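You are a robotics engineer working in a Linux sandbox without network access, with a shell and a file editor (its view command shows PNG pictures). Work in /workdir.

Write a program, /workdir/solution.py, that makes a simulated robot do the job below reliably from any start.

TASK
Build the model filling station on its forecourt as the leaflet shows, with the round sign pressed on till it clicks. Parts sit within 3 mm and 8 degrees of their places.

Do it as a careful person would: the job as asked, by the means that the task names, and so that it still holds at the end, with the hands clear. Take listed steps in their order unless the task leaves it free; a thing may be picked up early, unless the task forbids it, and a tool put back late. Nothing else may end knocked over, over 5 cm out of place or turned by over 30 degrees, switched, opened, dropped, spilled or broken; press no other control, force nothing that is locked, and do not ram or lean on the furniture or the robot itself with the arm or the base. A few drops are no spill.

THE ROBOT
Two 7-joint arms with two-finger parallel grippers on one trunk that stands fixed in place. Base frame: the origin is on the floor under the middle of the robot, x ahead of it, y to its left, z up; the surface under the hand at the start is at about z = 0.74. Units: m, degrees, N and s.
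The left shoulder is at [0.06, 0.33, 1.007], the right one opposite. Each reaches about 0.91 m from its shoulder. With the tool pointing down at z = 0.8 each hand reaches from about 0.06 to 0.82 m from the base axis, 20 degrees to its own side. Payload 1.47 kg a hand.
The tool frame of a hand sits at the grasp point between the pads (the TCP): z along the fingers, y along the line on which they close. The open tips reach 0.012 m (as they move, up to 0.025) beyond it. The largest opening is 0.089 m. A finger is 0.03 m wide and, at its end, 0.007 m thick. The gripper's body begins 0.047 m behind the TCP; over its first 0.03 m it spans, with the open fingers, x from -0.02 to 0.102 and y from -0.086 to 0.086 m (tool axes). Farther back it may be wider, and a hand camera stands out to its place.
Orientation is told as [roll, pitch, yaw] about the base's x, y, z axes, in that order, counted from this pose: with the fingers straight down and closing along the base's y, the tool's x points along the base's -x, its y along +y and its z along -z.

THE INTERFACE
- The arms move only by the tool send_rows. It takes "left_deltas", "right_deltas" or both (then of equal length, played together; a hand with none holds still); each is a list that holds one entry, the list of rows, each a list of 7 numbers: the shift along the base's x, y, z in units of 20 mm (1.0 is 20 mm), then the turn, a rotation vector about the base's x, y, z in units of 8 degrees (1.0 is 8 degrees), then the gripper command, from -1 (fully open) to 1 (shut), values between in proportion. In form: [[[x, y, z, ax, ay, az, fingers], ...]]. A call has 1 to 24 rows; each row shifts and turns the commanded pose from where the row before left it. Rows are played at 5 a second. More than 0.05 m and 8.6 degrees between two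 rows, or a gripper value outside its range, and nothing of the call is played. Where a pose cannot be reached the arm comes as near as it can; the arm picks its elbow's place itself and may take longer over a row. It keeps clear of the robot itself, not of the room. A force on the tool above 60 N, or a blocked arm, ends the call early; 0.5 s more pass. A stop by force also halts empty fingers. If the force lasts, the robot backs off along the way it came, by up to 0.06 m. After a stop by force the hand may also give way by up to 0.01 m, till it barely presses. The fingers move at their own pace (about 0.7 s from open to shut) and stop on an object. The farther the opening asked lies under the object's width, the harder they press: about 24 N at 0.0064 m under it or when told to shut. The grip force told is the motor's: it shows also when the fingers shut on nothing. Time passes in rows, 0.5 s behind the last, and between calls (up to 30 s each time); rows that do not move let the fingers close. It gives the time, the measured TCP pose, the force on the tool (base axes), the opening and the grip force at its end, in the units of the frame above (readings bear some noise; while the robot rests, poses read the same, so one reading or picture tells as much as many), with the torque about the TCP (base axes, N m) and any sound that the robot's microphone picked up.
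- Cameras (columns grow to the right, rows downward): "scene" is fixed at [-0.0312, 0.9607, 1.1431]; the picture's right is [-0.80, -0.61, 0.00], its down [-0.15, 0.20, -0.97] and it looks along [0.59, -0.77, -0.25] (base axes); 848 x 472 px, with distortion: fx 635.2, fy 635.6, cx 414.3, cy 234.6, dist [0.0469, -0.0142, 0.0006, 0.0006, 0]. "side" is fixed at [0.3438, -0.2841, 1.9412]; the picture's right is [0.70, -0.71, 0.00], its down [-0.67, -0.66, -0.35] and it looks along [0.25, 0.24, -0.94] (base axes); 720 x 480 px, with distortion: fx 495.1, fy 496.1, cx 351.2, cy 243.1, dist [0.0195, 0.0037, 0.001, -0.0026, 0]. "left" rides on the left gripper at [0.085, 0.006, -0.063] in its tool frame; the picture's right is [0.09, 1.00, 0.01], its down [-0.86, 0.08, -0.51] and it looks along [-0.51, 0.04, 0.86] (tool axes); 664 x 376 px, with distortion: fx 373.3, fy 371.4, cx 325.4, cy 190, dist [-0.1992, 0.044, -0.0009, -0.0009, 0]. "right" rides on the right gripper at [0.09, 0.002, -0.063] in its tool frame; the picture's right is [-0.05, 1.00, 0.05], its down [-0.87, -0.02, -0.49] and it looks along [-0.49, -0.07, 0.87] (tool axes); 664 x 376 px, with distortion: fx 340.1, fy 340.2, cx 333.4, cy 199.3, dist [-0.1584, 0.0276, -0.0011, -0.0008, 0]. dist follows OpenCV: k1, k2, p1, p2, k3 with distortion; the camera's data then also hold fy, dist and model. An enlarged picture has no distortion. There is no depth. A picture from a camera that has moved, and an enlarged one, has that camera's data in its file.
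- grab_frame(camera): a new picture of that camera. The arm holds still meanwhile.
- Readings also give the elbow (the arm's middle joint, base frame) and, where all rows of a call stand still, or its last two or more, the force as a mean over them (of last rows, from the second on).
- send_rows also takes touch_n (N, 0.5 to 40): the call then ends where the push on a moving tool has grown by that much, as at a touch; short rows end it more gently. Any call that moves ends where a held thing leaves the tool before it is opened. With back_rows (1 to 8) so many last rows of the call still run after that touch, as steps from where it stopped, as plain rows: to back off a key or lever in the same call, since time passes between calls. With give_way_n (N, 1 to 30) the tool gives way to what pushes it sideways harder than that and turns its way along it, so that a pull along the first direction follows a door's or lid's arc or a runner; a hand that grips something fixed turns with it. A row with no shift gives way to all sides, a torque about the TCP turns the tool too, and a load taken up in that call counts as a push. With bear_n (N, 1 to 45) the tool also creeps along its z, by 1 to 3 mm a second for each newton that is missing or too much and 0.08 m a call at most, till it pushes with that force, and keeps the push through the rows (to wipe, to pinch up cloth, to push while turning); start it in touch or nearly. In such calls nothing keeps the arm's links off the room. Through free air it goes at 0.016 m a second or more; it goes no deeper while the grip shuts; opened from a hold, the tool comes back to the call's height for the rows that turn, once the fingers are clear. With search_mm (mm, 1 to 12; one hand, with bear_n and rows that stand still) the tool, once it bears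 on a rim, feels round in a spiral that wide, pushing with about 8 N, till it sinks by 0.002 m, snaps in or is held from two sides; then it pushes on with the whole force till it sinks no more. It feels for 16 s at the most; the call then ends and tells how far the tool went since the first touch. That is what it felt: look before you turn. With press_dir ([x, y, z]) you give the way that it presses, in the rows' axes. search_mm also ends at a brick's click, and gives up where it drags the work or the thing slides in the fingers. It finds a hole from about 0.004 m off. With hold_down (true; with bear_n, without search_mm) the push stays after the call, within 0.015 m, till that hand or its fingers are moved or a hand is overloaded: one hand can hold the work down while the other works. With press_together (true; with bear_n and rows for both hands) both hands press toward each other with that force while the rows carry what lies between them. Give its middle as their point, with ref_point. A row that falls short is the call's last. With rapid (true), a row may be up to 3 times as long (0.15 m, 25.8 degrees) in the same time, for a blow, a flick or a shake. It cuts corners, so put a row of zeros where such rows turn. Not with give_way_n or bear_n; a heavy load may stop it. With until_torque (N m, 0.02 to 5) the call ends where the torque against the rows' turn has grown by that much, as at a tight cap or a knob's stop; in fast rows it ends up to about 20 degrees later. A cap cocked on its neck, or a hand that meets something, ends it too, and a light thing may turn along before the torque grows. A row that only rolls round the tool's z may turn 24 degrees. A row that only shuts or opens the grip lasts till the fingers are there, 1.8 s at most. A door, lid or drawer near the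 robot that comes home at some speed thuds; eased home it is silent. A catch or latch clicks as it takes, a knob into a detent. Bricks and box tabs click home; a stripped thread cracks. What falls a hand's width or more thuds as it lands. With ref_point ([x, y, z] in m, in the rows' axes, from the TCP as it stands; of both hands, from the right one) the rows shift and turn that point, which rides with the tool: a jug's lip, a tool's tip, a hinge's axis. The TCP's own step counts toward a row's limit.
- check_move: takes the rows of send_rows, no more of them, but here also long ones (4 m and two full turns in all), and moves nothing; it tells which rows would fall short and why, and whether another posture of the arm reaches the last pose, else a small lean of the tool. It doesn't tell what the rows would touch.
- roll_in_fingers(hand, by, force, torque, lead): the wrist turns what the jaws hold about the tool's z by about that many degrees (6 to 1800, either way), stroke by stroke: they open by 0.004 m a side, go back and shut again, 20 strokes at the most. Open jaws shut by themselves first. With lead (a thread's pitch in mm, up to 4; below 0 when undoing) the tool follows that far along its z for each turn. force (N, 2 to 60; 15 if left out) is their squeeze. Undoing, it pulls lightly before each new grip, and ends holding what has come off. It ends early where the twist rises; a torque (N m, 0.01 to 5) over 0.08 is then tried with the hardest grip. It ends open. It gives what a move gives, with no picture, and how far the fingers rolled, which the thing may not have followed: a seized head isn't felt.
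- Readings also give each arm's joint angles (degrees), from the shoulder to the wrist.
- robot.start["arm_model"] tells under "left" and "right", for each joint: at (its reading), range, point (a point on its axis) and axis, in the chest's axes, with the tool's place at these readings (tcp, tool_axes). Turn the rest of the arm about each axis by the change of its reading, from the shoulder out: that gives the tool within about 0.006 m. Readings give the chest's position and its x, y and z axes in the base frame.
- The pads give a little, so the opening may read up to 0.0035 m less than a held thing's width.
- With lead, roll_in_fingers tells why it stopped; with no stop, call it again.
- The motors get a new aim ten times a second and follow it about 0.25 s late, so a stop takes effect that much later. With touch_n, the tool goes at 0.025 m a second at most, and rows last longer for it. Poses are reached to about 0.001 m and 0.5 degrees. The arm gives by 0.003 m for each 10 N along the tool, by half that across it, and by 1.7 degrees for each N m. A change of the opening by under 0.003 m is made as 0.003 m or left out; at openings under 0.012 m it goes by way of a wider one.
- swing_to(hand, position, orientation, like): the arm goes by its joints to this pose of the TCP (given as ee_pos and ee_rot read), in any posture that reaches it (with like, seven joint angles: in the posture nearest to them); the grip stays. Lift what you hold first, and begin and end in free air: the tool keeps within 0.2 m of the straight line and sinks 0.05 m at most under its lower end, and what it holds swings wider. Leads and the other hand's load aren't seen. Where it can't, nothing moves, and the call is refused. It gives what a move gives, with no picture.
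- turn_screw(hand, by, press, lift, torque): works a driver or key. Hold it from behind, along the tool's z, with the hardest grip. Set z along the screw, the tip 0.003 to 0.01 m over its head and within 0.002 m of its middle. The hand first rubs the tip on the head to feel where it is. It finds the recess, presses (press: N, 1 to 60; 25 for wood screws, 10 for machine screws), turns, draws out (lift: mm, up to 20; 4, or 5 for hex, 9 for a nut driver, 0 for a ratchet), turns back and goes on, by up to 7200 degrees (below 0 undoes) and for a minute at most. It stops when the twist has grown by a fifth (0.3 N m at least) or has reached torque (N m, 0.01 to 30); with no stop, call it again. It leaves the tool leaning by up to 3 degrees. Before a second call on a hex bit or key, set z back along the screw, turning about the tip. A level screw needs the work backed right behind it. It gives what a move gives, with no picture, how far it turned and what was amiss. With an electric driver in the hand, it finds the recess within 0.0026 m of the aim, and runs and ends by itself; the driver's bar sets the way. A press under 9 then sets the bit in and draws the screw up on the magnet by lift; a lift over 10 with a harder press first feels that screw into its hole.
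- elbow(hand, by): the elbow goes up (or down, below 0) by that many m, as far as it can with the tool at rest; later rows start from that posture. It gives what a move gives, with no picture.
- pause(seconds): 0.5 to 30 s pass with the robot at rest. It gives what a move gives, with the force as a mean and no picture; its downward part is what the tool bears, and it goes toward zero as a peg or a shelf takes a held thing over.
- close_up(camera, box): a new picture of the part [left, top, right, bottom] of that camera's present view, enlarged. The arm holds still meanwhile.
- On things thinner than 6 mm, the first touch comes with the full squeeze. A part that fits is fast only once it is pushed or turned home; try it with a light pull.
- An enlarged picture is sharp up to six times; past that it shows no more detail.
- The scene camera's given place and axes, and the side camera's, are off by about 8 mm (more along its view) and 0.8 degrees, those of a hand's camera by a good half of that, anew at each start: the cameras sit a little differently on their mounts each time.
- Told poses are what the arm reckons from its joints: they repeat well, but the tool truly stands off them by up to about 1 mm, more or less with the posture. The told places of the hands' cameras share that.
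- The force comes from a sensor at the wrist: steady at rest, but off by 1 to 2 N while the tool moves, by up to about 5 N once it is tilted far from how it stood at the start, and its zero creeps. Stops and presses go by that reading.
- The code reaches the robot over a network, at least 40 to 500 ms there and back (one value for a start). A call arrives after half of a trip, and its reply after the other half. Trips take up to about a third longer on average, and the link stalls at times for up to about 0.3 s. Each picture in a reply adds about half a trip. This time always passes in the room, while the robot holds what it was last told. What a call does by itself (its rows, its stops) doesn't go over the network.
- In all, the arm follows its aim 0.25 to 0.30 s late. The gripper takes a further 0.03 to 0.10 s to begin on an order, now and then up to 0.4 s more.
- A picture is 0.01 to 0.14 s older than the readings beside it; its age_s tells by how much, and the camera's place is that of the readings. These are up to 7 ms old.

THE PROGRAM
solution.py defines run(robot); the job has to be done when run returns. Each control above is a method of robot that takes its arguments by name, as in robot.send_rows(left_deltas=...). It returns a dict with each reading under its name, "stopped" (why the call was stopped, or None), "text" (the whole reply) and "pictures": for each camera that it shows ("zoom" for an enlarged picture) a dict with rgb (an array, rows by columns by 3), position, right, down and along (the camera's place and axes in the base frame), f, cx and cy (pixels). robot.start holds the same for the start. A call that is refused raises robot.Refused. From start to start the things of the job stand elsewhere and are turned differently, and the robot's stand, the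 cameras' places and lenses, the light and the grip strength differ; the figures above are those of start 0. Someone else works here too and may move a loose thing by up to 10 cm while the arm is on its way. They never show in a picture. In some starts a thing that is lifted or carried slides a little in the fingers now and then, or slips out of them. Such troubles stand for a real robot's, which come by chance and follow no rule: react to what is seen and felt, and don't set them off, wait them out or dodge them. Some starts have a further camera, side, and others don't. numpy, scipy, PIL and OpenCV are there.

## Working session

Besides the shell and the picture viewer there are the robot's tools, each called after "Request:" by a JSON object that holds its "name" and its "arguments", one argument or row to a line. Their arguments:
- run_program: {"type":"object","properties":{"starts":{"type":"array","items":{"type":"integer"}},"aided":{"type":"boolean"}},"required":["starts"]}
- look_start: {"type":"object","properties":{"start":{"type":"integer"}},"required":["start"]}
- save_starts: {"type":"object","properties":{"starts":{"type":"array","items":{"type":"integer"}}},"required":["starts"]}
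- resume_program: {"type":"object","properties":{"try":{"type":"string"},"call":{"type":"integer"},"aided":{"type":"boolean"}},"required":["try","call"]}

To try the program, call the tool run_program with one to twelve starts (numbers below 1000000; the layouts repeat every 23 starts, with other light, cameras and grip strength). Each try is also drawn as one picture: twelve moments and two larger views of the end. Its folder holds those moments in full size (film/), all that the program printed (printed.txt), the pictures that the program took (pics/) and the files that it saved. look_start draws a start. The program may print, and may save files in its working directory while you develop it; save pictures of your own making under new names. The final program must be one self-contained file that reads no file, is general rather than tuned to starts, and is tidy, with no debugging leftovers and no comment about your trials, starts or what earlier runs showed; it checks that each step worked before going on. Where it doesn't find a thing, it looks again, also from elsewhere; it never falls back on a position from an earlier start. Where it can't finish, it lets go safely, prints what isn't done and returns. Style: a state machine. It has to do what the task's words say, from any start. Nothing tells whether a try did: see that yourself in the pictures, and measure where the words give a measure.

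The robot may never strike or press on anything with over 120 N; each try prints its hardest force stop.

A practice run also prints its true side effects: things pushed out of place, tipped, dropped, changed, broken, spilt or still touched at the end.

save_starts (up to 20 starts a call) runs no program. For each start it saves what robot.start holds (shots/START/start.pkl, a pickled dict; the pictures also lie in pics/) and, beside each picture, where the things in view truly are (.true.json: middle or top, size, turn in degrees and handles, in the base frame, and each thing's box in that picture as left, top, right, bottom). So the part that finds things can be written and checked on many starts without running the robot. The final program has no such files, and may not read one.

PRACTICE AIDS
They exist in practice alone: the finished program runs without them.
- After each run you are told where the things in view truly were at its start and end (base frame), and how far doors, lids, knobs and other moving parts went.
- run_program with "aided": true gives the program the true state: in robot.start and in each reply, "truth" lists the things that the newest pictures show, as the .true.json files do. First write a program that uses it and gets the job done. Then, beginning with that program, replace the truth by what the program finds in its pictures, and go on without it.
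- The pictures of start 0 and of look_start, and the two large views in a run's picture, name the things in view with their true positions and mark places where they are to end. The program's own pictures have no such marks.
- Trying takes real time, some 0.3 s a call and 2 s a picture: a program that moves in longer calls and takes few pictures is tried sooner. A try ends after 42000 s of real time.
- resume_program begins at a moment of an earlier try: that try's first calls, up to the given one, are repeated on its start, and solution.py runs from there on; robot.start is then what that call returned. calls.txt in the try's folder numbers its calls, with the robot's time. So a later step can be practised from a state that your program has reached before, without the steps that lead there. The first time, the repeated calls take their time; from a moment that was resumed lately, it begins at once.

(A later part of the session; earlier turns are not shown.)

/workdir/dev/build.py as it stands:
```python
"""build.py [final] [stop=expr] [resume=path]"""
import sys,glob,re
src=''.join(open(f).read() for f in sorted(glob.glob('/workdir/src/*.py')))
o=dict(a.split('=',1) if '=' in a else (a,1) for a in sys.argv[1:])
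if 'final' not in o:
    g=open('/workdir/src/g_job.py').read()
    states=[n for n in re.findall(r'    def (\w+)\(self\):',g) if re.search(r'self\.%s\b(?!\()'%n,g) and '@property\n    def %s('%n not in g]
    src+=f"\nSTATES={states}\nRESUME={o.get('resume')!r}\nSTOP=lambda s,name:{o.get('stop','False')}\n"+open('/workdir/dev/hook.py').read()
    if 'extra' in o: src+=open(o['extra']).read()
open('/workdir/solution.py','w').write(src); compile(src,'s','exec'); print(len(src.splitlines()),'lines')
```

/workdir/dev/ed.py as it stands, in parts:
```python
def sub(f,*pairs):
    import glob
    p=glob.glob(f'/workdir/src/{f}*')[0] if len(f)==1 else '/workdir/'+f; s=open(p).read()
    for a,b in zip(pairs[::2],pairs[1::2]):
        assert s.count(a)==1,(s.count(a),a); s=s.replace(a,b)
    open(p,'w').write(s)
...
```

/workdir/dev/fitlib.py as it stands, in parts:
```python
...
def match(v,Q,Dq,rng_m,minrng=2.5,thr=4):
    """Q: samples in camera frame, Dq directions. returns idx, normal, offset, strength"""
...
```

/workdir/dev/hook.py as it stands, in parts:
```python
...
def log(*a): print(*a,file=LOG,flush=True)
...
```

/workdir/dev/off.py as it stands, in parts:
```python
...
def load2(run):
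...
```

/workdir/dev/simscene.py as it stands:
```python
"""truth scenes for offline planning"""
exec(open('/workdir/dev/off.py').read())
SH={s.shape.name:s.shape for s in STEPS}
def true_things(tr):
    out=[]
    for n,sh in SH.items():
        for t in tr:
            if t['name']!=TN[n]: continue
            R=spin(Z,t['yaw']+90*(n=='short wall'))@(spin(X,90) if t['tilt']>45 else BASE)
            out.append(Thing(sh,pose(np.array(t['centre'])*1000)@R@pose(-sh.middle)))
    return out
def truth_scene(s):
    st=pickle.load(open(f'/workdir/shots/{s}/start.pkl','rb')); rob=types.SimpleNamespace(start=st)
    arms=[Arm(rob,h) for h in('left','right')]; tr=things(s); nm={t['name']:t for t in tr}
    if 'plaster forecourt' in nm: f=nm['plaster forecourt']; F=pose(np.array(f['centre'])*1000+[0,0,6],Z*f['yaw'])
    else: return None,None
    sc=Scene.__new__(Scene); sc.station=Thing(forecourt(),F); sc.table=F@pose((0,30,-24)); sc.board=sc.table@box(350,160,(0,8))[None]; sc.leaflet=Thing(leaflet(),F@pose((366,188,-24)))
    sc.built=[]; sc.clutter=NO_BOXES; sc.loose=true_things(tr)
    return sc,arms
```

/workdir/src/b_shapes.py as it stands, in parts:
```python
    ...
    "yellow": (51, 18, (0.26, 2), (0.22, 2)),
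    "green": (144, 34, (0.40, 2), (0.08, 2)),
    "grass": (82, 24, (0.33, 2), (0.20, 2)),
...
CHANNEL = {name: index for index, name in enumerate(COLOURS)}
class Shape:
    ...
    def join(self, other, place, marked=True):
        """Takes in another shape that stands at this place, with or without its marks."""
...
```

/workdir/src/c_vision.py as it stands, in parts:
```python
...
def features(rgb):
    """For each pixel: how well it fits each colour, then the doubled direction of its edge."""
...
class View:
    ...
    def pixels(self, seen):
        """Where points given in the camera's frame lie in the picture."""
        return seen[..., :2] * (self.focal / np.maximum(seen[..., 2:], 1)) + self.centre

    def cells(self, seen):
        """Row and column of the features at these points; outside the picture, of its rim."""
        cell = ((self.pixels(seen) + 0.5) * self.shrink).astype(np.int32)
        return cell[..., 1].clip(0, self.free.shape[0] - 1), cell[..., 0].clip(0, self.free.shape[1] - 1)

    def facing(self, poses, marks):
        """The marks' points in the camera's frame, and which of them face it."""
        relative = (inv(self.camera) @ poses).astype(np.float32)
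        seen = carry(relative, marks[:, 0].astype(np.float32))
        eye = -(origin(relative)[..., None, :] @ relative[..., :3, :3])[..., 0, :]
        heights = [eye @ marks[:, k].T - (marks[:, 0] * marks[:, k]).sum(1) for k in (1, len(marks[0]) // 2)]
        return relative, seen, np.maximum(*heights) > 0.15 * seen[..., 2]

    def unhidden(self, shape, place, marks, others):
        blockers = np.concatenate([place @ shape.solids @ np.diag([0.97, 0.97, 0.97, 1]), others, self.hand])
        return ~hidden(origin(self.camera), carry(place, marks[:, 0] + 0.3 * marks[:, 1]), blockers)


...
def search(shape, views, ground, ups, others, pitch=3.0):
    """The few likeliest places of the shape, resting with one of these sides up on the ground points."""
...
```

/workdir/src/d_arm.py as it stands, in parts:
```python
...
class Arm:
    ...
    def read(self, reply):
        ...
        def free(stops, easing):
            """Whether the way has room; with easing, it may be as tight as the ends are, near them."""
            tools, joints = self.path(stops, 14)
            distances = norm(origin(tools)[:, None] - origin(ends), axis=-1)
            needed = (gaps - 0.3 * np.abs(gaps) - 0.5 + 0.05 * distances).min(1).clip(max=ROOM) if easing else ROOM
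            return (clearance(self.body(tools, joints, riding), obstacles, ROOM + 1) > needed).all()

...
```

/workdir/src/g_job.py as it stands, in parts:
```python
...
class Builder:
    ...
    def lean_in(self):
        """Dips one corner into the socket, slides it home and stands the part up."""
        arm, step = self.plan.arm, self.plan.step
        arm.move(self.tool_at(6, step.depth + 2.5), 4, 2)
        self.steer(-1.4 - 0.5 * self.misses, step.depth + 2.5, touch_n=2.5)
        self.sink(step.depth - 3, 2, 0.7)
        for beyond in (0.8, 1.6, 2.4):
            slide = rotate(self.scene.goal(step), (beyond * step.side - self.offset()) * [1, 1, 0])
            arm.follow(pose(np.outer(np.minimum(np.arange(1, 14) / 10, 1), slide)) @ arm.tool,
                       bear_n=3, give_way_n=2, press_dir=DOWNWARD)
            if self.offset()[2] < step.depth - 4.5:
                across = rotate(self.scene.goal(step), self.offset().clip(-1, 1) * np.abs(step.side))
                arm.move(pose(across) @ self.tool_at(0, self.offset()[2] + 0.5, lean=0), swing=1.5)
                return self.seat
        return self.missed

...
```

```bash
cd /workdir && cat > tmp/dep.py <<'E'
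import re,glob,collections
R=collections.defaultdict(list)
for f in sorted(glob.glob('runs/03[2-9]_start*/log.txt')+glob.glob('runs/0[4-9]*_start*/log.txt')):
    part=None;st=None;cur=None
    for l in open(f):
        if 'PLAN' in l: part=l.split()[1]
        if l.startswith('=='):
            n=l.split()[1]
            if n=='lean_in': cur=dict(s=f.split('start')[1].split('/')[0],slides=[],seat=None)
            if cur and n in('let_go','missed'): cur['ok']=n=='let_go'; R[part].append(cur); cur=None
            st=n
        m=re.search(r'off \[(.*?)\]',l)
        if cur and m:
            z=float(m.group(1).split(',')[2])
            if st=='lean_in' and 'bear_n' in l: cur['slides'].append(z)
            elif st=='lean_in' and "'touch_n': 2}" in l: cur['touch']=z
            elif st=='seat': cur['seat']=z
for p,L in R.items():
    print(p,len(L),' '.join(f"{'' if c['ok'] else 'MISS'+c['s']+':'}{c.get('touch')}>{'/'.join(map(str,c['slides']))}>{c['seat']}" for c in L))
E
python3 tmp/dep.py
```

```text
short 39 8.3>1.2>-0.5 9.8>5.5>0.2 9.7>6.1/1.1>0.2 6.6>0.5>0.6 10.8>3.9>1.4 7.7>1.5>1.5 8.3>-1.3>-1.3 8.6>0.6>-0.9 8.8>1.0>0.7 6.4>2.0>1.9 10.2>0.7>0.8 7.1>0.7>0.6 6.6>0.6>0.7 10.1>1.5>0.7 10.4>3.4>0.9 7.2>-0.5>-0.7 9.7>0.5>0.4 6.7>0.5>0.4 7.5>-0.1>0.1 8.7>1.5>-0.6 7.4>1.0>0.9 10.1>0.5>0.7 7.1>1.5>1.9 6.6>0.6>0.6 10.0>2.1>0.8 6.9>-0.3>-0.6 11.4>4.3>1.7 10.2>2.0>0.6 10.9>3.3>1.2 9.6>0.2>0.2 9.6>2.1>0.0 6.8>0.6>0.9 6.5>2.7>1.9 7.9>5.3>0.6 10.5>3.5>0.8 7.0>2.8>0.1 10.6>3.7>1.2 MISS63:10.2>2.1>2.2 10.3>0.5>0.5
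long 23 MISS24:10.3>10.4/10.0/10.2>None MISS24:9.1>9.4/9.6/9.6>None 9.6>6.9/1.5>0.7 9.4>1.5>0.1 9.3>9.1/0.4>-0.0 9.4>1.9>-0.1 8.1>4.6>0.8 8.8>2.1>1.1 6.2>-0.2>0.1 9.6>1.4>0.1 MISS29:9.0>9.2/9.3/9.2>None MISS29:9.1>8.6/9.0/9.1>None 10.2>2.5>0.6 7.9>0.4>0.7 9.2>1.1>0.7 8.7>-0.5>-0.9 9.5>0.4>0.2 8.6>2.6>-0.8 8.7>1.2>-0.2 8.0>0.0>0.7 10.4>0.7>1.2 7.1>0.0>-0.7 9.9>2.9>0.5
shop 19 8.5>2.5>0.9 8.6>-0.1>-0.2 8.6>0.6>0.2 11.9>5.5/1.7>0.8 8.2>-0.3>-0.6 8.1>7.8/-0.3>-0.5 8.8>0.7>-0.5 9.2>1.8>0.6 7.3>1.0>0.5 10.4>1.9>1.4 9.6>5.0>0.4 8.1>5.3>1.5 9.5>0.1>0.3 11.3>7.6/2.9>2.0 10.2>0.8>0.7 9.5>6.8/0.4>0.3 8.2>2.3>1.3 8.5>1.0>0.5 9.7>0.4>0.0
red 19 6.0>0.0>0.1 6.6>0.1>0.5 8.3>1.3>1.6 7.9>0.7>1.1 6.8>0.0>0.2 7.9>2.1>1.0 7.7>0.9>1.1 7.8>0.4>0.9 7.8>2.5>0.9 6.3>0.3>0.4 8.2>1.2>1.5 7.5>3.5/0.5>0.7 7.7>0.9>0.7 4.2>-0.3>-0.1 6.8>6.9/-0.2>0.0 5.4>0.9>1.2 8.2>3.1>1.4 7.4>0.0>0.5 7.1>2.6>0.1
green 24 7.8>4.0/0.7>0.9 MISS26:10.4>4.1/4.1/4.1>None 6.7>4.3/-0.6>-0.2 6.8>-0.1>0.4 6.7>2.0>0.4 6.2>-1.1>-0.9 6.0>0.3>-0.0 7.7>7.2/7.1/1.4>0.7 MISS34:10.1>2.4>3.9 7.5>3.7/0.6>0.5 8.6>2.6>1.4 6.2>0.4>-0.3 7.3>4.0/-0.2>0.3 3.9>0.6>0.7 7.9>0.6>1.0 6.6>-0.4>0.1 7.4>1.4>1.6 6.9>0.9>1.4 MISS61:8.8>3.8/3.8/3.8>None MISS61:9.3>3.9/3.9/3.9>None MISS61:9.1>4.1/3.9/3.9>None 6.8>1.2>-0.1 6.5>1.7>0.5 6.9>-0.1>0.0
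column 39 14.7>7.8>1.5 13.2>8.2>0.1 14.4>10.6/6.6>1.3 14.7>8.2>1.6 12.8>5.1>0.7 14.4>6.6>1.3 15.3>7.8>1.9 13.3>6.2>1.5 13.3>10.9/6.0>0.3 15.0>7.0>1.6 14.2>7.2>1.3 13.7>7.8>0.6 12.2>11.9/5.0>-0.4 14.0>10.9/6.2>1.2 13.6>8.3>0.7 13.8>9.9/6.6>0.6 13.9>10.5/7.5>0.9 MISS29:15.6>8.8>2.6 14.1>7.2>1.1 13.5>4.1>0.4 14.1>7.1>0.5 13.5>13.3/8.4>0.6 14.5>14.0/8.0>1.7 13.9>5.2>1.0 13.8>5.4>0.6 11.6>3.4>-0.2 13.0>3.9>-0.1 14.5>6.6>1.3 13.1>5.8>-0.3 14.4>14.2/6.4>1.4 14.1>9.7/6.2>0.8 14.4>14.3/6.0>1.5 14.1>9.0>0.9 13.7>7.8>0.8 13.8>7.9>1.0 14.5>10.5/7.1>1.3 12.9>9.8/8.5>1.1 13.3>4.5>0.8 14.4>9.4>1.7
pole 20 10.8>8.0/1.9>-0.6 MISS26:15.3>15.3/15.3/15.2>None 12.8>5.8>1.3 9.0>0.6>-2.0 11.6>3.8>0.2 12.5>3.6>1.1 8.8>1.5>0.0 11.7>6.3>0.0 13.2>12.9/5.7>1.8 10.2>3.3>0.7 12.0>5.0>1.5 10.5>1.9>0.5 11.7>4.2>0.8 12.5>12.5/5.3>1.5 MISS52:11.6>11.6/11.4/11.4>None 11.4>10.4/6.6>-0.2 11.8>7.5>0.2 11.8>7.3>0.5 12.2>9.9/7.0>0.9 11.6>5.6>0.3
```

```bash
cd /workdir && cat > tmp/gp.py <<'E'
import sys
exec(open('/workdir/dev/simscene.py').read())
name=sys.argv[1]; ch=sys.argv[2]
for run in sorted(glob.glob('/workdir/runs/03[2-5]_start*')):
    try: V,S,tr,calls,start=load2(run.split('/')[-1])
    except Exception as e: continue
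    done=set()
    out=[]
    for c in calls:
        if c[0]=='aim' and c[1]==name and c[4][0][0] not in done:
            done.add(c[4][0][0]); sh=SH[name]; o=f'{c[8]:.2f}'
            for n,t in c[4]:
                v=V[n]; v.told=t
                _,seen,shown=v.facing(c[9],sh.spots); shown&=v.unhidden(sh,c[9],sh.spots,c[6])&(sh.channels==CHANNEL[ch]); shown&=v.free[v.cells(seen)]>0
                if not shown.any(): continue
                px=np.int32(v.pixels(seen[shown])); rgb=np.float32(v.rgb[px[:,1],px[:,0]]*v.arm.gains)[None]/255
                h=cv2.cvtColor(rgb,cv2.COLOR_RGB2HSV)[0]; m=np.median(h,0)
                o+=f' [{m[0]:.0f} {m[1]:.2f} {m[2]:.2f} f{v.features[(*v.cells(seen[shown]),CHANNEL[ch])].mean():.2f}]'
            out.append(o)
            if len(out)>=(5 if '61' in run else 1): break
    print(run[-11:],' | '.join(out))
E
python3 tmp/gp.py "green pump" green; grep -A1 -h "bear_n': 3" runs/035_start52/log.txt runs/035_start58/log.txt | grep -v "^--" | cut -c1-150 | head -50
```

```text
032_start24 0.48 [146 0.48 0.48 f0.75] [138 0.43 0.38 f0.71]
032_start25 
032_start26 0.28 [129 0.43 0.67 f0.55] [125 0.36 0.60 f0.33]
032_start27 0.54 [139 0.52 0.47 f0.93] [105 0.21 0.32 f0.24]
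032_start28 0.71 [126 0.51 0.30 f0.88] [124 0.56 0.32 f0.99]
032_start30 0.53 [138 0.52 0.50 f0.92] [108 0.29 0.31 f0.25]
033_start31 0.35 [141 0.42 0.29 f0.59] [141 0.57 0.30 f1.00]
033_start32 0.74 [134 0.56 0.42 f0.85] [134 0.51 0.29 f0.94]
033_start34 0.61 [138 0.48 0.36 f0.77] [141 0.55 0.36 f0.82]
034_start29 0.37 [123 0.50 0.55 f0.76] [107 0.44 0.53 f0.40]
034_start35 0.50 [133 0.52 0.35 f0.71] [133 0.53 0.31 f1.00]
034_start37 0.26 [113 0.29 0.30 f0.15] [128 0.41 0.23 f0.49]
034_start41 0.68 [128 0.56 0.51 f0.92] [128 0.61 0.46 f0.78]
034_start48 0.44 [127 0.42 0.34 f0.58] [124 0.52 0.36 f1.00]
034_start53 0.57 [130 0.59 0.58 f1.00] [125 0.49 0.27 f0.87]
035_start52 0.52 [140 0.50 0.56 f0.84] [134 0.46 0.42 f0.76]
035_start58 0.71 [130 0.55 0.33 f0.93] [126 0.62 0.35 f1.00]
035_start61 0.24 [129 0.39 0.25 f0.41] [134 0.49 0.26 f0.93] | 0.27 [134 0.47 0.31 f0.74] [130 0.42 0.29 f0.48] | 0.22 [136 0.43 0.30 f0.62] [129 0.39 0.26 f0.45] | 0.23 [132 0.45 0.28 f0.53] [128 0.41 0.31 f0.43] | 0.41 [142 0.54 0.31 f0.90] [148 0.47 0.18 f0.66]
035_start62 0.41 [130 0.42 0.29 f0.56] [133 0.54 0.32 f1.00]
035_start63 0.32 [118 0.41 0.25 f0.39] [126 0.48 0.32 f0.82]
   #115 t247.0 send_rows l 13 {'bear_n': 3, 'give_way_n': 2} off [0.0, 0.3, 3.3] [-4.3, -0.2, 0.1] F [-0.0, -2.7, 1.0] w 9.2  
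   #116 t248.4 send_rows l 3  off [0.2, 1.2, 2.9] [0.0, -0.0, 0.1] F [-0.2, -1.8, 0.0] w 9.2  
   #151 t316.4 send_rows l 13 {'bear_n': 3, 'give_way_n': 2} off [-0.5, 0.5, 0.2] [4.1, 0.1, -0.0] F [1.1, 2.6, 3.4] w 9.6  
   #152 t317.8 send_rows l 3  off [-0.9, -0.7, 0.2] [0.1, 0.0, -0.1] F [0.7, -0.1, 1.7] w 9.6  
   #197 t410.6 send_rows l 13 {'bear_n': 3, 'give_way_n': 2} off [-0.7, -0.9, 1.2] [-4.8, 1.1, 0.0] F [-0.3, -1.2, 1.5] w 8.0  
   #198 t412.2 send_rows l 4  off [-0.9, -0.5, 0.5] [-0.1, 0.3, 0.1] F [0.6, 0.2, 1.1] w 8.0  
   #240 t489.7 send_rows l 13 {'bear_n': 3, 'give_way_n': 2} off [0.0, 0.5, 0.8] [4.1, 0.6, -0.1] F [-1.7, 0.6, 3.0] w 8.0  
   #241 t491.1 send_rows l 3  off [0.3, -0.3, 0.8] [-0.0, 0.2, -0.1] F [-0.3, 1.9, 2.3] w 8.0  
   #312 t628.4 send_rows r 13 {'bear_n': 3, 'give_way_n': 2} off [-0.3, 1.1, 6.9] [4.2, -3.9, -0.0] F [0.2, 1.2, 3.1] w 20.0  
   #313 t631.8 send_rows r 13 {'bear_n': 3, 'give_way_n': 2} off [0.1, -0.1, -0.2] [4.1, -4.1, -0.1] F [1.6, 0.1, 3.9] w 20.0  
   #314 t633.4 send_rows r 4  off [-0.4, -1.1, -0.0] [0.2, -0.1, -0.1] F [0.9, 1.2, 2.0] w 20.0  
   #352 t701.4 send_rows r 13 {'bear_n': 3, 'give_way_n': 2} off [-0.1, 0.3, 1.4] [3.8, 4.1, 0.1] F [-1.1, 2.3, 2.9] w 14.0  
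   #353 t703.0 send_rows r 4  off [0.4, -0.4, 1.6] [0.1, -0.3, -0.2] F [-0.6, 0.8, 3.5] w 14.0  
   #390 t786.4 send_rows r 13 {'bear_n': 3, 'give_way_n': 2} off [1.1, 1.3, 14.2] [4.1, -4.6, 0.2] F [0.6, 1.5, 3.3] w 12.0  
   #391 t789.8 send_rows r 13 {'bear_n': 3, 'give_way_n': 2} off [0.1, -0.0, 6.4] [4.4, -4.6, 0.1] F [0.2, 3.3, 2.0] w 12.0  
   #392 t791.6 send_rows r 5  off [-0.5, -1.1, 4.4] [0.0, -0.2, 0.0] F [-0.3, 2.6, -0.1] w 12.0  
   #430 t869.1 send_rows r 13 {'bear_n': 3, 'give_way_n': 2} off [0.6, -0.1, 9.7] [4.6, 4.1, -0.2] F [-0.3, 3.8, 0.2] w 12.0  
   #431 t872.5 send_rows r 13 {'bear_n': 3, 'give_way_n': 2} off [0.2, 0.3, 6.2] [4.4, 4.1, -0.1] F [-0.4, 2.6, 3.1] w 12.0  
   #432 t874.1 send_rows r 4  off [1.0, -0.8, 4.7] [-0.1, -0.0, -0.0] F [-1.3, 4.3, 0.7] w 12.0  
   #507 t1016.3 send_rows r 13 {'bear_n': 3, 'give_way_n': 2} off [-0.0, 0.0, 11.6] [4.3, 4.1, -0.0] F [-0.5, 0.5, 3.0] w 13.6  
   #508 t1019.7 send_rows r 13 {'bear_n': 3, 'give_way_n': 2} off [1.5, -1.1, 11.4] [4.4, 4.2, 0.0] F [-1.1, 1.5, 2.8] w 8.0  
   #509 t1023.1 send_rows r 13 {'bear_n': 3, 'give_way_n': 2} off [1.9, -1.8, 11.4] [4.4, 4.3, -0.0] F [-1.6, 1.5, 2.6] w 8.0  
== missed call 509 real 1493
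   #518 t1039.4 send_rows r 13 {'bear_n': 3, 'give_way_n': 2} off [0.1, 0.0, 10.4] [4.3, 4.3, 0.3] F [-0.9, 1.6, 2.7] w 8.0  
   #519 t1042.8 send_rows r 13 {'bear_n': 3, 'give_way_n': 2} off [2.4, -0.2, 6.6] [4.3, 4.2, 0.2] F [-0.7, 1.8, 2.8] w 8.0  
   #520 t1044.7 send_rows r 5  off [2.3, -0.2, 4.3] [0.1, -0.2, 0.1] F [1.1, 2.0, -0.9] w 8.0  
   #115 t226.8 send_rows l 13 {'bear_n': 3, 'give_way_n': 2} off [-0.3, 0.4, 2.1] [-4.1, 0.3, 0.1] F [-0.1, -0.3, -0.2] w 34.7  
   #116 t228.0 send_rows l 3  off [0.0, 1.3, 1.9] [0.3, 0.1, -0.0] F [-0.0, -0.5, -0.7] w 34.7  
   #153 t295.7 send_rows l 13 {'bear_n': 3, 'give_way_n': 2} off [1.3, 0.6, 0.6] [4.2, -0.3, 0.1] F [0.5, 1.5, 2.6] w 8.1  
   #154 t297.1 send_rows l 3  off [-1.7, -0.6, 0.9] [-0.0, 0.2, 0.1] F [0.5, 0.4, 3.1] w 8.1  
   #188 t357.6 send_rows l 13 {'bear_n': 3, 'give_way_n': 2} off [-0.9, -0.9, 0.0] [-4.0, 1.1, -0.2] F [-1.2, 0.6, 2.0] w 8.1  
   #189 t358.8 send_rows l 3  off [-0.5, -1.4, 0.7] [-0.1, 0.4, -0.2] F [-0.4, 2.0, 3.0] w 8.1  
   #228 t424.3 send_rows l 13 {'bear_n': 3, 'give_way_n': 2} off [-1.0, -0.2, 6.8] [4.1, 1.3, -0.0] F [-3.0, -0.0, -0.5] w 8.1  
   #229 t427.5 send_rows l 13 {'bear_n': 3, 'give_way_n': 2} off [-0.8, 0.2, 0.4] [3.8, 0.7, -0.0] F [-3.0, 0.5, 1.9] w 8.1  
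   #230 t428.9 send_rows l 3  off [-0.9, -0.3, 0.5] [0.2, 0.2, -0.1] F [-1.7, 0.6, 3.6] w 8.1  
   #299 t546.1 send_rows r 13 {'bear_n': 3, 'give_way_n': 2} off [0.4, 1.2, 0.9] [4.1, -3.9, 0.0] F [0.2, 0.9, 3.1] w 19.9  
   #300 t547.5 send_rows r 4  off [0.0, 0.7, 1.3] [0.1, -0.1, -0.0] F [0.9, 1.1, 3.7] w 19.9  
   #336 t613.0 send_rows r 13 {'bear_n': 3, 'give_way_n': 2} off [-0.6, 0.4, 0.9] [4.2, 4.4, -0.2] F [-0.7, 1.5, 2.8] w 14.0  
   #337 t614.6 send_rows r 5  off [0.1, 0.4, 1.4] [-0.2, -0.3, 0.1] F [-0.5, 0.4, 3.7] w 14.0  
   #376 t696.1 send_rows r 13 {'bear_n': 3, 'give_way_n': 2} off [0.8, 1.0, 14.3] [4.1, -3.8, -0.0] F [0.2, 0.9, 3.0] w 12.0  
   #377 t699.4 send_rows r 13 {'bear_n': 3, 'give_way_n': 2} off [0.5, -0.2, 6.0] [4.1, -4.2, 0.0] F [2.2, 1.0, 3.5] w 12.0  
   #378 t700.8 send_rows r 4  off [-0.1, -1.0, 4.7] [-0.0, 0.0, 0.1] F [-0.6, 1.7, 0.1] w 12.0  
   #430 t804.6 send_rows r 13 {'bear_n': 3, 'give_way_n': 2} off [-0.2, 0.3, 9.0] [4.3, 4.2, 0.2] F [-1.4, 1.2, 0.6] w 12.0  
   #431 t806.4 send_rows r 5  off [0.6, -0.2, 9.3] [-0.1, -0.2, -0.2] F [-1.2, 0.5, 1.0] w 12.0  
   #514 t950.0 send_rows r 13 {'bear_n': 3, 'give_way_n': 2} off [-0.3, -0.2, 7.5] [4.1, 4.2, -0.1] F [-2.5, 0.2, 0.6] w 12.0  
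   #515 t951.5 send_rows r 4  off [0.3, -0.6, 7.6] [-0.1, 0.2, -0.1] F [-2.1, -0.3, 1.0] w 12.0  
```

```bash
cd /workdir && cat > tmp/sc.py <<'E'
import re,glob,collections,sys
R=collections.defaultdict(list)
for f in sorted(sum([glob.glob(f'runs/{int(r):03d}_start*/log.txt') for r in sys.argv[1:]],[])):
    s=f.split('start')[1].split('/')[0]; best={}; st=None
    for l in list(open(f))+['== end']:
        if l.startswith('=='):
            for k,v in best.items(): R[(st,k)].append((v,s))
            best={}; st=l.split()[1]
        m=re.match(r'   locate (.*?) \[[\d, ]+\] ([-\d.]+)',l) or re.match(r'     ([a-z ]+?) (\d\.\d\d) ',l)
        if m: best[m.group(1)]=max(best.get(m.group(1),0),float(m.group(2)))
for (st,k),L in sorted(R.items()):
    L.sort(); print(f'{st:9}{k:11} n{len(L)} med {L[len(L)//2][0]:.2f} low',' '.join(f'{v:.2f}@{s}' for v,s in L[:4]))
E
python3 tmp/sc.py 33 34 35
cat > tmp/tb.py <<'E'
exec(open('/workdir/dev/simscene.py').read())
for run in sorted(glob.glob('/workdir/runs/03[2-5]_start*')):
    try: V,S,tr,calls,start=load2(run.split('/')[-1])
    except Exception as e: continue
    o=[]
    for i,s in enumerate(S):
        if s['tag']=='survey':
            h=cv2.cvtColor(np.float32(s['rgb'][::4,::4]*s['gains'])/255,cv2.COLOR_RGB2HSV).reshape(-1,3)
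            o.append(h[(h[:,0]>100)&(h[:,0]<180)&(h[:,1]>.1)])
    if o: o=np.concatenate(o); print(run[-11:],len(o),np.percentile(o[:,0],[10,50,90]).round(),np.percentile(o[:,1],[50,90,98]).round(2))
E
python3 tmp/tb.py
```

```text
aim      canopy      n16 med 0.71 low 0.59@29 0.59@41 0.68@34 0.68@37
aim      column      n29 med 0.62 low 0.47@32 0.51@29 0.52@32 0.54@53
aim      forecourt   n207 med 0.81 low 0.42@62 0.46@32 0.49@31 0.49@34
aim      green pump  n28 med 0.41 low 0.14@61 0.14@61 0.15@61 0.15@61
aim      long wall   n17 med 0.63 low 0.49@35 0.53@58 0.57@29 0.59@29
aim      pole        n15 med 0.68 low 0.36@52 0.46@29 0.57@52 0.58@32
aim      red pump    n16 med 0.67 low 0.46@29 0.58@41 0.59@41 0.65@34
aim      roof        n14 med 0.80 low 0.71@48 0.72@61 0.72@63 0.73@29
aim      shop front  n17 med 0.67 low 0.44@53 0.52@31 0.54@41 0.56@61
aim      short wall  n29 med 0.61 low 0.36@31 0.41@31 0.43@48 0.43@63
aim      sign        n24 med 0.80 low 0.54@41 0.56@41 0.60@29 0.60@41
aim      taxi        n20 med 0.91 low 0.57@41 0.63@41 0.70@35 0.78@48
approach canopy      n14 med 0.83 low 0.57@29 0.77@58 0.81@34 0.81@41
approach column      n35 med 0.43 low 0.08@34 0.09@32 0.09@32 0.09@41
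approach green pump  n17 med 0.48 low 0.29@31 0.29@37 0.30@37 0.36@29
approach long wall   n16 med 0.57 low 0.44@29 0.50@29 0.53@61 0.55@48
approach pole        n15 med 0.48 low 0.14@29 0.19@53 0.39@52 0.42@62
approach red pump    n15 med 0.70 low 0.41@61 0.58@29 0.59@62 0.62@34
approach roof        n16 med 0.89 low 0.48@61 0.53@29 0.70@41 0.72@63
approach shop front  n15 med 0.53 low 0.50@35 0.51@29 0.51@53 0.51@61
approach short wall  n31 med 0.66 low 0.48@63 0.55@53 0.57@48 0.58@29
approach sign        n22 med 0.91 low 0.15@37 0.16@37 0.44@41 0.44@41
approach taxi        n22 med 0.88 low 0.01@37 0.32@37 0.48@52 0.49@41
check    canopy      n9 med 0.80 low 0.58@29 0.75@63 0.80@34 0.80@58
check    column      n28 med 0.53 low 0.33@34 0.33@35 0.39@48 0.41@58
check    forecourt   n181 med 0.73 low 0.30@53 0.35@37 0.39@48 0.41@32
check    green pump  n14 med 0.53 low 0.39@34 0.42@61 0.44@29 0.44@63
check    long wall   n14 med 0.73 low 0.66@29 0.66@41 0.68@63 0.69@35
check    pole        n14 med 0.68 low 0.59@52 0.64@53 0.64@63 0.66@29
check    red pump    n14 med 0.83 low 0.58@61 0.66@31 0.67@34 0.69@63
check    roof        n14 med 0.89 low 0.63@41 0.72@61 0.73@29 0.73@48
check    shop front  n14 med 0.73 low 0.44@41 0.54@32 0.58@31 0.60@48
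check    short wall  n28 med 0.80 low 0.64@61 0.65@41 0.67@32 0.68@31
check    sign        n14 med 0.82 low 0.63@52 0.67@29 0.69@63 0.71@53
check    taxi        n13 med 0.88 low 0.69@35 0.71@41 0.72@48 0.84@34
choose   canopy      n67 med 0.67 low 0.46@53 0.47@53 0.50@29 0.53@53
choose   column      n69 med 0.53 low 0.34@61 0.42@34 0.42@41 0.43@32
choose   green pump  n32 med 0.58 low 0.43@61 0.44@37 0.48@29 0.50@29
choose   long wall   n46 med 0.66 low 0.51@29 0.54@29 0.54@29 0.56@29
choose   pole        n83 med 0.57 low 0.32@53 0.38@53 0.40@52 0.41@53
choose   red pump    n17 med 0.75 low 0.59@41 0.62@29 0.62@61 0.66@53
choose   roof        n62 med 0.82 low 0.32@29 0.34@29 0.37@29 0.38@29
choose   shop front  n61 med 0.75 low 0.48@48 0.53@29 0.55@52 0.56@29
choose   short wall  n31 med 0.70 low 0.47@29 0.47@29 0.50@29 0.54@29
choose   sign        n114 med 0.80 low 0.42@41 0.44@41 0.49@41 0.51@29
choose   taxi        n56 med 0.76 low 0.32@29 0.35@29 0.38@52 0.39@35
find_stationforecourt   n1 med 0.97 low 0.97@62
inspect  canopy      n17 med 0.78 low 0.59@41 0.64@41 0.68@32 0.72@32
inspect  forecourt   n19 med 0.66 low 0.48@29 0.62@41 0.63@31 0.63@52
inspect  roof        n17 med 0.80 low 0.33@41 0.40@41 0.61@61 0.67@34
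inspect  sign        n13 med 0.56 low 0.14@29 0.34@52 0.37@41 0.44@63
inspect  taxi        n13 med 0.74 low 0.55@41 0.57@35 0.61@52 0.62@48
survey   canopy      n17 med 0.72 low 0.57@29 0.57@53 0.59@37 0.63@41
survey   column      n17 med 0.54 low 0.37@34 0.39@41 0.45@53 0.46@32
survey   forecourt   n6 med 0.74 low 0.68@53 0.71@34 0.72@31 0.74@37
survey   green pump  n16 med 0.59 low 0.42@62 0.43@61 0.45@53 0.50@29
survey   long wall   n14 med 0.65 low 0.43@29 0.53@41 0.57@48 0.59@37
survey   pole        n16 med 0.53 low 0.38@35 0.38@52 0.45@41 0.48@29
survey   red pump    n16 med 0.72 low 0.43@29 0.54@48 0.63@53 0.65@41
survey   roof        n16 med 0.80 low 0.31@29 0.35@41 0.56@48 0.58@52
survey   shop front  n14 med 0.65 low 0.41@29 0.50@32 0.52@41 0.53@61
survey   short wall  n14 med 0.67 low 0.44@29 0.58@41 0.60@61 0.61@32
survey   sign        n18 med 0.69 low 0.52@61 0.54@62 0.60@29 0.61@53
survey   taxi        n19 med 0.74 low 0.43@52 0.45@35 0.56@41 0.57@48
032_start24 102466 [139. 151. 166.] [0.16 0.21 0.25]
032_start26 29227 [106. 125. 140.] [0.11 0.15 0.31]
032_start27 101888 [114. 129. 137.] [0.19 0.25 0.29]
032_start28 51288 [114. 130. 140.] [0.24 0.28 0.3 ]
032_start30 156587 [133. 147. 156.] [0.13 0.16 0.18]
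033_start31 110544 [138. 147. 163.] [0.2  0.22 0.24]
033_start32 49663 [130. 143. 153.] [0.19 0.25 0.27]
033_start34 106076 [120. 141. 157.] [0.17 0.23 0.27]
034_start29 17117 [102. 109. 118.] [0.12 0.16 0.33]
034_start35 40420 [143. 162. 168.] [0.12 0.17 0.19]
034_start37 75789 [129. 145. 158.] [0.12 0.16 0.19]
034_start41 39790 [164. 175. 179.] [0.14 0.18 0.22]
034_start48 46375 [138. 154. 164.] [0.14 0.18 0.19]
034_start53 114798 [129. 141. 148.] [0.18 0.22 0.25]
035_start52 43522 [133. 155. 166.] [0.15 0.2  0.24]
035_start58 48015 [144. 160. 168.] [0.25 0.28 0.3 ]
035_start61 47868 [134. 143. 154.] [0.18 0.2  0.22]
035_start62 51481 [153. 164. 175.] [0.19 0.22 0.24]
035_start63 154582 [129. 143. 152.] [0.18 0.22 0.25]
```

```bash
cd /workdir && cat dev/ed.py; python3 - <<'E'
exec(open('dev/ed.py').read())
sub('b','"green": (144, 34, (0.40, 2), (0.08, 2))','"green": (138, 36, (0.32, 2), (0.08, 2))')
sub('g','for beyond in (0.8, 1.6, 2.4):','for beyond, sunk in ((0.8, 4.5), (1.6, 3.5), (2.4, 3)):','step.depth - 4.5:','step.depth - sunk:')
E
python3 dev/build.py "stop=s.setbacks>5"
```

```text
def sub(f,*pairs):
    import glob
    p=glob.glob(f'/workdir/src/{f}*')[0] if len(f)==1 else '/workdir/'+f; s=open(p).read()
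    for a,b in zip(pairs[::2],pairs[1::2]):
        assert s.count(a)==1,(s.count(a),a); s=s.replace(a,b)
    open(p,'w').write(s)
def between(f,a,b,new):
    import glob
    p=glob.glob(f'/workdir/src/{f}*')[0] if len(f)==1 else '/workdir/'+f; s=open(p).read()
    assert s.count(a)==1,(s.count(a),a); i=s.index(a); j=s.index(b,i+1) if b else len(s)
    open(p,'w').write(s[:i]+new+s[j:])
2148 lines
```

Request:
{"name": "run_program", "arguments": {
  "starts": [47,50,56,59,65],
  "aided": true
}}

```text
start 47: the program ran to its end; ended at 1537 s after 818 calls; force stops 0; side effects: none; picture: runs/036_start47/film.png
truly, at the start (base frame, m): shop front middle [0.776, 0.312, 0.795], turned -82.0 degrees; long shop wall middle [0.672, 0.297, 0.795], turned -82.0 degrees; short shop wall middle [0.74, 0.333, 0.795], turned 178.0 degrees; short shop wall middle [0.701, 0.269, 0.795], turned -178.0 degrees; shop roof middle [0.494, 0.005, 0.761], turned 82.0 degrees; red fuel pump middle [0.734, -0.153, 0.787], turned 33.0 degrees; green fuel pump middle [0.747, -0.216, 0.787], turned -78.0 degrees; canopy column middle [0.844, -0.185, 0.808], turned -101.0 degrees; canopy column middle [0.842, -0.211, 0.808], turned -83.0 degrees; station canopy middle [0.588, -0.219, 0.763], turned 125.0 degrees; sign pole middle [0.833, -0.252, 0.807], turned -97.0 degrees; model taxi middle [0.545, 0.316, 0.774], turned -2.0 degrees; round sign middle [0.726, -0.269, 0.764], turned -92.0 degrees
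truly, at the end (base frame, m): shop front middle [0.709, -0.047, 0.801], turned -82.0 degrees; long shop wall middle [0.752, -0.04, 0.801], turned 98.0 degrees; short shop wall middle [0.723, 0.007, 0.801], turned 99.0 degrees; short shop wall middle [0.738, -0.093, 0.801], turned -82.0 degrees; shop roof middle [0.73, -0.043, 0.845], turned -82.0 degrees; red fuel pump middle [0.64, 0.087, 0.799], turned 98.0 degrees; green fuel pump middle [0.646, 0.047, 0.799], turned 99.0 degrees; canopy column middle [0.652, 0.008, 0.814], turned 8.0 degrees; canopy column middle [0.634, 0.127, 0.814], turned -82.0 degrees; station canopy middle [0.643, 0.067, 0.865], turned 98.0 degrees; sign pole middle [0.617, -0.096, 0.811], turned -82.0 degrees; model taxi middle [0.591, 0.059, 0.788], turned -81.0 degrees; round sign middle [0.617, -0.096, 0.882], turned 98.0 degrees
orient: the leaflet is not to be seen
bring: stopped (left hand): the held thing left the tool; the commanded pose is now the measured one
bring: stopped (left hand): the held thing left the tool; the commanded pose is now the measured one
The filling station is built.
goals shop fr 708,-47,801; long wa 751,-40,801; short w 722,7,801; short w 737,-94,801; roof 730,-43,845; red pum 639,87,799; green p 645,47,799; column 634,126,814; column 651,8,814; canopy 642,67,865; pole 616,-97,811; taxi 589,59,789; sign 616,-97,881; F [660.1, 29.2, 773.4]
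robot 1537 s real 2130 s calls 818 pics 200 MB 728

start 50: the program ran to its end; ended at 1834 s after 797 calls; force stops 0; side effects: none; picture: runs/036_start50/film.png
truly, at the start (base frame, m): shop front middle [0.588, -0.257, 0.779], turned -103.0 degrees; long shop wall middle [0.486, -0.233, 0.779], turned -103.0 degrees; short shop wall middle [0.554, -0.286, 0.779], turned 5.0 degrees; short shop wall middle [0.566, -0.197, 0.779], turned -24.0 degrees; shop roof middle [0.681, -0.367, 0.751], turned 79.0 degrees; red fuel pump middle [0.686, 0.245, 0.771], turned -105.0 degrees; green fuel pump middle [0.684, 0.206, 0.771], turned -163.0 degrees; canopy column middle [0.624, 0.227, 0.792], turned -14.0 degrees; canopy column middle [0.596, 0.26, 0.792], turned -166.0 degrees; station canopy middle [0.843, 0.276, 0.747], turned 11.0 degrees; sign pole middle [0.642, 0.327, 0.791], turned -101.0 degrees; model taxi middle [0.849, -0.268, 0.75], turned 53.0 degrees; round sign middle [0.685, 0.3, 0.748], turned -80.0 degrees; model filling station leaflet middle [0.501, 0.407, 0.866], turned 77.0 degrees; club t-shirt middle [0.4, 0.021, 0.77], its own corners (two of the hem, then the upper outer ends) [[0.424, 0.099, 0.735], [0.423, 0.017, 0.735], [0.301, 0.025, 0.736], [0.479, 0.064, 0.738]], the middle of its top edge [0.328, -0.058, 0.735], 17% lying open
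truly, at the end (base frame, m): shop front middle [0.68, 0.073, 0.785], turned 77.0 degrees; long shop wall middle [0.637, 0.083, 0.785], turned 77.0 degrees; short shop wall middle [0.67, 0.128, 0.785], turned -103.0 degrees; short shop wall middle [0.647, 0.029, 0.785], turned -103.0 degrees; shop roof middle [0.659, 0.078, 0.829], turned 77.0 degrees; red fuel pump middle [0.694, -0.076, 0.783], turned -104.0 degrees; green fuel pump middle [0.703, -0.037, 0.783], turned 77.0 degrees; canopy column middle [0.686, -0.115, 0.798], turned -13.0 degrees; canopy column middle [0.712, 0.002, 0.798], turned 77.0 degrees; station canopy middle [0.699, -0.057, 0.849], turned -103.0 degrees; sign pole middle [0.784, 0.086, 0.795], turned -103.0 degrees; model taxi middle [0.752, -0.069, 0.772], turned 77.0 degrees; round sign middle [0.784, 0.086, 0.866], turned 77.0 degrees; model filling station leaflet middle [0.501, 0.407, 0.866], turned 77.0 degrees
choose: there is no way to bring the pole to its place
The filling station is built.
goals shop fr 680,73,786; long wa 637,83,786; short w 647,29,786; short w 670,128,786; roof 658,78,829; red pum 695,-76,783; green p 704,-37,783; column 686,-115,798; column 713,2,798; canopy 699,-56,850; pole 783,87,796; taxi 752,-68,774; sign 783,87,866; F [696.6, -14.5, 757.8]
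robot 1834 s real 2308 s calls 797 pics 191 MB 652

start 56: the program ran to its end; ended at 1080 s after 620 calls; force stops 0; side effects: none; picture: runs/036_start56/film.png
truly, at the start (base frame, m): shop front middle [0.657, 0.256, 0.794], turned 92.0 degrees; long shop wall middle [0.762, 0.259, 0.794], turned 92.0 degrees; short shop wall middle [0.708, 0.298, 0.794], turned -178.0 degrees; short shop wall middle [0.694, 0.199, 0.794], turned -168.0 degrees; shop roof middle [0.589, 0.254, 0.765], turned -70.0 degrees; red fuel pump middle [0.683, -0.271, 0.785], turned -47.0 degrees; green fuel pump middle [0.66, -0.236, 0.785], turned 99.0 degrees; canopy column middle [0.749, -0.236, 0.806], turned 79.0 degrees; canopy column middle [0.779, -0.245, 0.806], turned 109.0 degrees; station canopy middle [0.561, -0.27, 0.762], turned -121.0 degrees; sign pole middle [0.771, -0.343, 0.806], turned 108.0 degrees; model taxi middle [0.508, 0.298, 0.772], turned 85.0 degrees; round sign middle [0.67, -0.308, 0.782], turned 150.0 degrees; plaster forecourt middle [0.614, -0.007, 0.766], turned -88.0 degrees; blue project board middle [0.644, -0.006, 0.758], turned -88.0 degrees
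truly, at the end (base frame, m): shop front middle [0.652, -0.089, 0.8], turned -88.0 degrees; long shop wall middle [0.696, -0.087, 0.8], turned 92.0 degrees; short shop wall middle [0.673, -0.036, 0.8], turned 92.0 degrees; short shop wall middle [0.676, -0.138, 0.8], turned -88.0 degrees; shop roof middle [0.674, -0.088, 0.843], turned 92.0 degrees; red fuel pump middle [0.6, 0.052, 0.797], turned -88.0 degrees; green fuel pump middle [0.601, 0.013, 0.797], turned -88.0 degrees; canopy column middle [0.599, 0.092, 0.812], turned -178.0 degrees; canopy column middle [0.603, -0.028, 0.812], turned -178.0 degrees; station canopy middle [0.601, 0.032, 0.864], turned 92.0 degrees; sign pole middle [0.555, -0.127, 0.81], turned 92.0 degrees; model taxi middle [0.548, 0.031, 0.786], turned -89.0 degrees; round sign middle [0.555, -0.127, 0.88], turned 92.0 degrees
The filling station is built.
goals shop fr 652,-88,799; long wa 696,-87,799; short w 673,-37,799; short w 675,-139,799; roof 674,-88,842; red pum 600,52,797; green p 601,12,797; column 599,92,812; column 602,-28,812; canopy 601,32,863; pole 555,-127,809; taxi 547,31,787; sign 555,-127,879; F [613.8, -7.3, 771.3]
robot 1080 s real 1536 s calls 620 pics 138 MB 636

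start 59: the program ran to its end; ended at 1070 s after 612 calls; force stops 0; side effects: none; picture: runs/036_start59/film.png
truly, at the start (base frame, m): shop front middle [0.724, 0.444, 0.776], turned -88.0 degrees; long shop wall middle [0.635, 0.421, 0.776], turned -88.0 degrees; short shop wall middle [0.666, 0.456, 0.776], turned -167.0 degrees; short shop wall middle [0.704, 0.371, 0.776], turned -180.0 degrees; shop roof middle [0.363, 0.389, 0.74], turned 100.0 degrees; red fuel pump middle [0.643, -0.105, 0.768], turned 143.0 degrees; green fuel pump middle [0.637, -0.035, 0.768], turned 118.0 degrees; canopy column middle [0.752, -0.067, 0.789], turned -176.0 degrees; canopy column middle [0.748, -0.103, 0.789], turned 92.0 degrees; station canopy middle [0.485, -0.154, 0.744], turned 129.0 degrees; sign pole middle [0.763, -0.144, 0.788], turned 92.0 degrees; model taxi middle [0.564, 0.45, 0.755], turned -46.0 degrees; round sign middle [0.682, -0.078, 0.744], turned 90.0 degrees
truly, at the end (base frame, m): shop front middle [0.632, 0.076, 0.782], turned -88.0 degrees; long shop wall middle [0.676, 0.078, 0.782], turned 92.0 degrees; short shop wall middle [0.656, 0.026, 0.782], turned -89.0 degrees; short shop wall middle [0.653, 0.128, 0.782], turned -88.0 degrees; shop roof middle [0.655, 0.077, 0.826], turned 92.0 degrees; red fuel pump middle [0.579, 0.217, 0.78], turned -88.0 degrees; green fuel pump middle [0.581, 0.177, 0.78], turned 92.0 degrees; canopy column middle [0.582, 0.136, 0.795], turned -88.0 degrees; canopy column middle [0.578, 0.257, 0.795], turned 92.0 degrees; station canopy middle [0.58, 0.196, 0.846], turned 92.0 degrees; sign pole middle [0.536, 0.037, 0.792], turned 92.0 degrees; model taxi middle [0.526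, 0.194, 0.769], turned -88.0 degrees; round sign middle [0.536, 0.037, 0.863], turned 92.0 degrees
The filling station is built.
goals shop fr 632,76,782; long wa 676,77,782; short w 653,128,782; short w 656,26,782; roof 654,77,825; red pum 580,216,780; green p 581,176,780; column 579,256,795; column 582,136,795; canopy 581,196,846; pole 535,37,792; taxi 527,195,770; sign 535,37,862; F [593.7, 156.8, 754.3]
robot 1070 s real 1533 s calls 612 pics 138 MB 653

start 65: the program ran to its end; ended at 1715 s after 963 calls; force stops 0; side effects: none; picture: runs/036_start65/film.png
truly, at the start (base frame, m): shop front middle [0.646, -0.295, 0.779], turned -96.0 degrees; long shop wall middle [0.511, -0.258, 0.779], turned -98.0 degrees; short shop wall middle [0.574, -0.311, 0.779], turned -6.0 degrees; short shop wall middle [0.584, -0.231, 0.779], turned -7.0 degrees; shop roof middle [0.72, -0.258, 0.751], turned -108.0 degrees; red fuel pump middle [0.693, 0.164, 0.771], turned -30.0 degrees; green fuel pump middle [0.689, 0.256, 0.771], turned 139.0 degrees; canopy column middle [0.591, 0.227, 0.792], turned 164.0 degrees; canopy column middle [0.619, 0.266, 0.792], turned 111.0 degrees; station canopy middle [0.824, 0.246, 0.747], turned -41.0 degrees; sign pole middle [0.604, 0.312, 0.791], turned -97.0 degrees; model taxi middle [0.919, -0.254, 0.75], turned -136.0 degrees; round sign middle [0.636, 0.221, 0.748], turned 149.0 degrees; model filling station leaflet middle [0.469, 0.373, 0.866], turned 83.0 degrees
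truly, at the end (base frame, m): shop front middle [0.684, 0.063, 0.785], turned 83.0 degrees; long shop wall middle [0.64, 0.068, 0.785], turned 83.0 degrees; short shop wall middle [0.668, 0.116, 0.785], turned -97.0 degrees; short shop wall middle [0.656, 0.015, 0.785], turned 84.0 degrees; shop roof middle [0.663, 0.065, 0.829], turned 83.0 degrees; red fuel pump middle [0.716, -0.084, 0.783], turned -96.0 degrees; green fuel pump middle [0.72, -0.044, 0.783], turned -96.0 degrees; canopy column middle [0.711, -0.123, 0.798], turned 173.0 degrees; canopy column middle [0.725, -0.004, 0.798], turned -6.0 degrees; station canopy middle [0.718, -0.063, 0.849], turned -96.0 degrees; sign pole middle [0.786, 0.088, 0.795], turned 84.0 degrees; model taxi middle [0.919, -0.254, 0.75], turned -136.0 degrees; round sign middle [0.636, 0.222, 0.748], turned 149.0 degrees; model filling station leaflet middle [0.469, 0.373, 0.866], turned 83.0 degrees; club t-shirt middle [0.412, -0.022, 0.77], its own corners (two of the hem, then the upper outer ends) [[0.427, 0.058, 0.735], [0.436, -0.024, 0.735], [0.314, -0.029, 0.737], [0.486, 0.03, 0.738]], the middle of its top edge [0.35, -0.108, 0.735], 17% lying open; blue project board middle [0.681, -0.019, 0.743], turned 83.0 degrees
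choose: there is no way to bring the sign to its place
choose: there is no way to bring the sign to its place
choose: there is no way to bring the sign to its place
choose: there is no way to bring the sign to its place
choose: there is no way to bring the sign to its place
choose: there is no way to bring the sign to its place
Not done: sign, taxi, click of the sign
goals shop fr 684,63,786; long wa 640,68,786; short w 656,14,786; short w 668,116,786; roof 662,65,829; red pum 715,-84,783; green p 720,-44,783; column 711,-124,798; column 725,-5,798; canopy 718,-64,850; pole 786,87,796; taxi 771,-71,774; sign 786,87,866; F [710.4, -23.1, 757.9]
robot 1715 s real 2252 s calls 963 pics 244 MB 656
```

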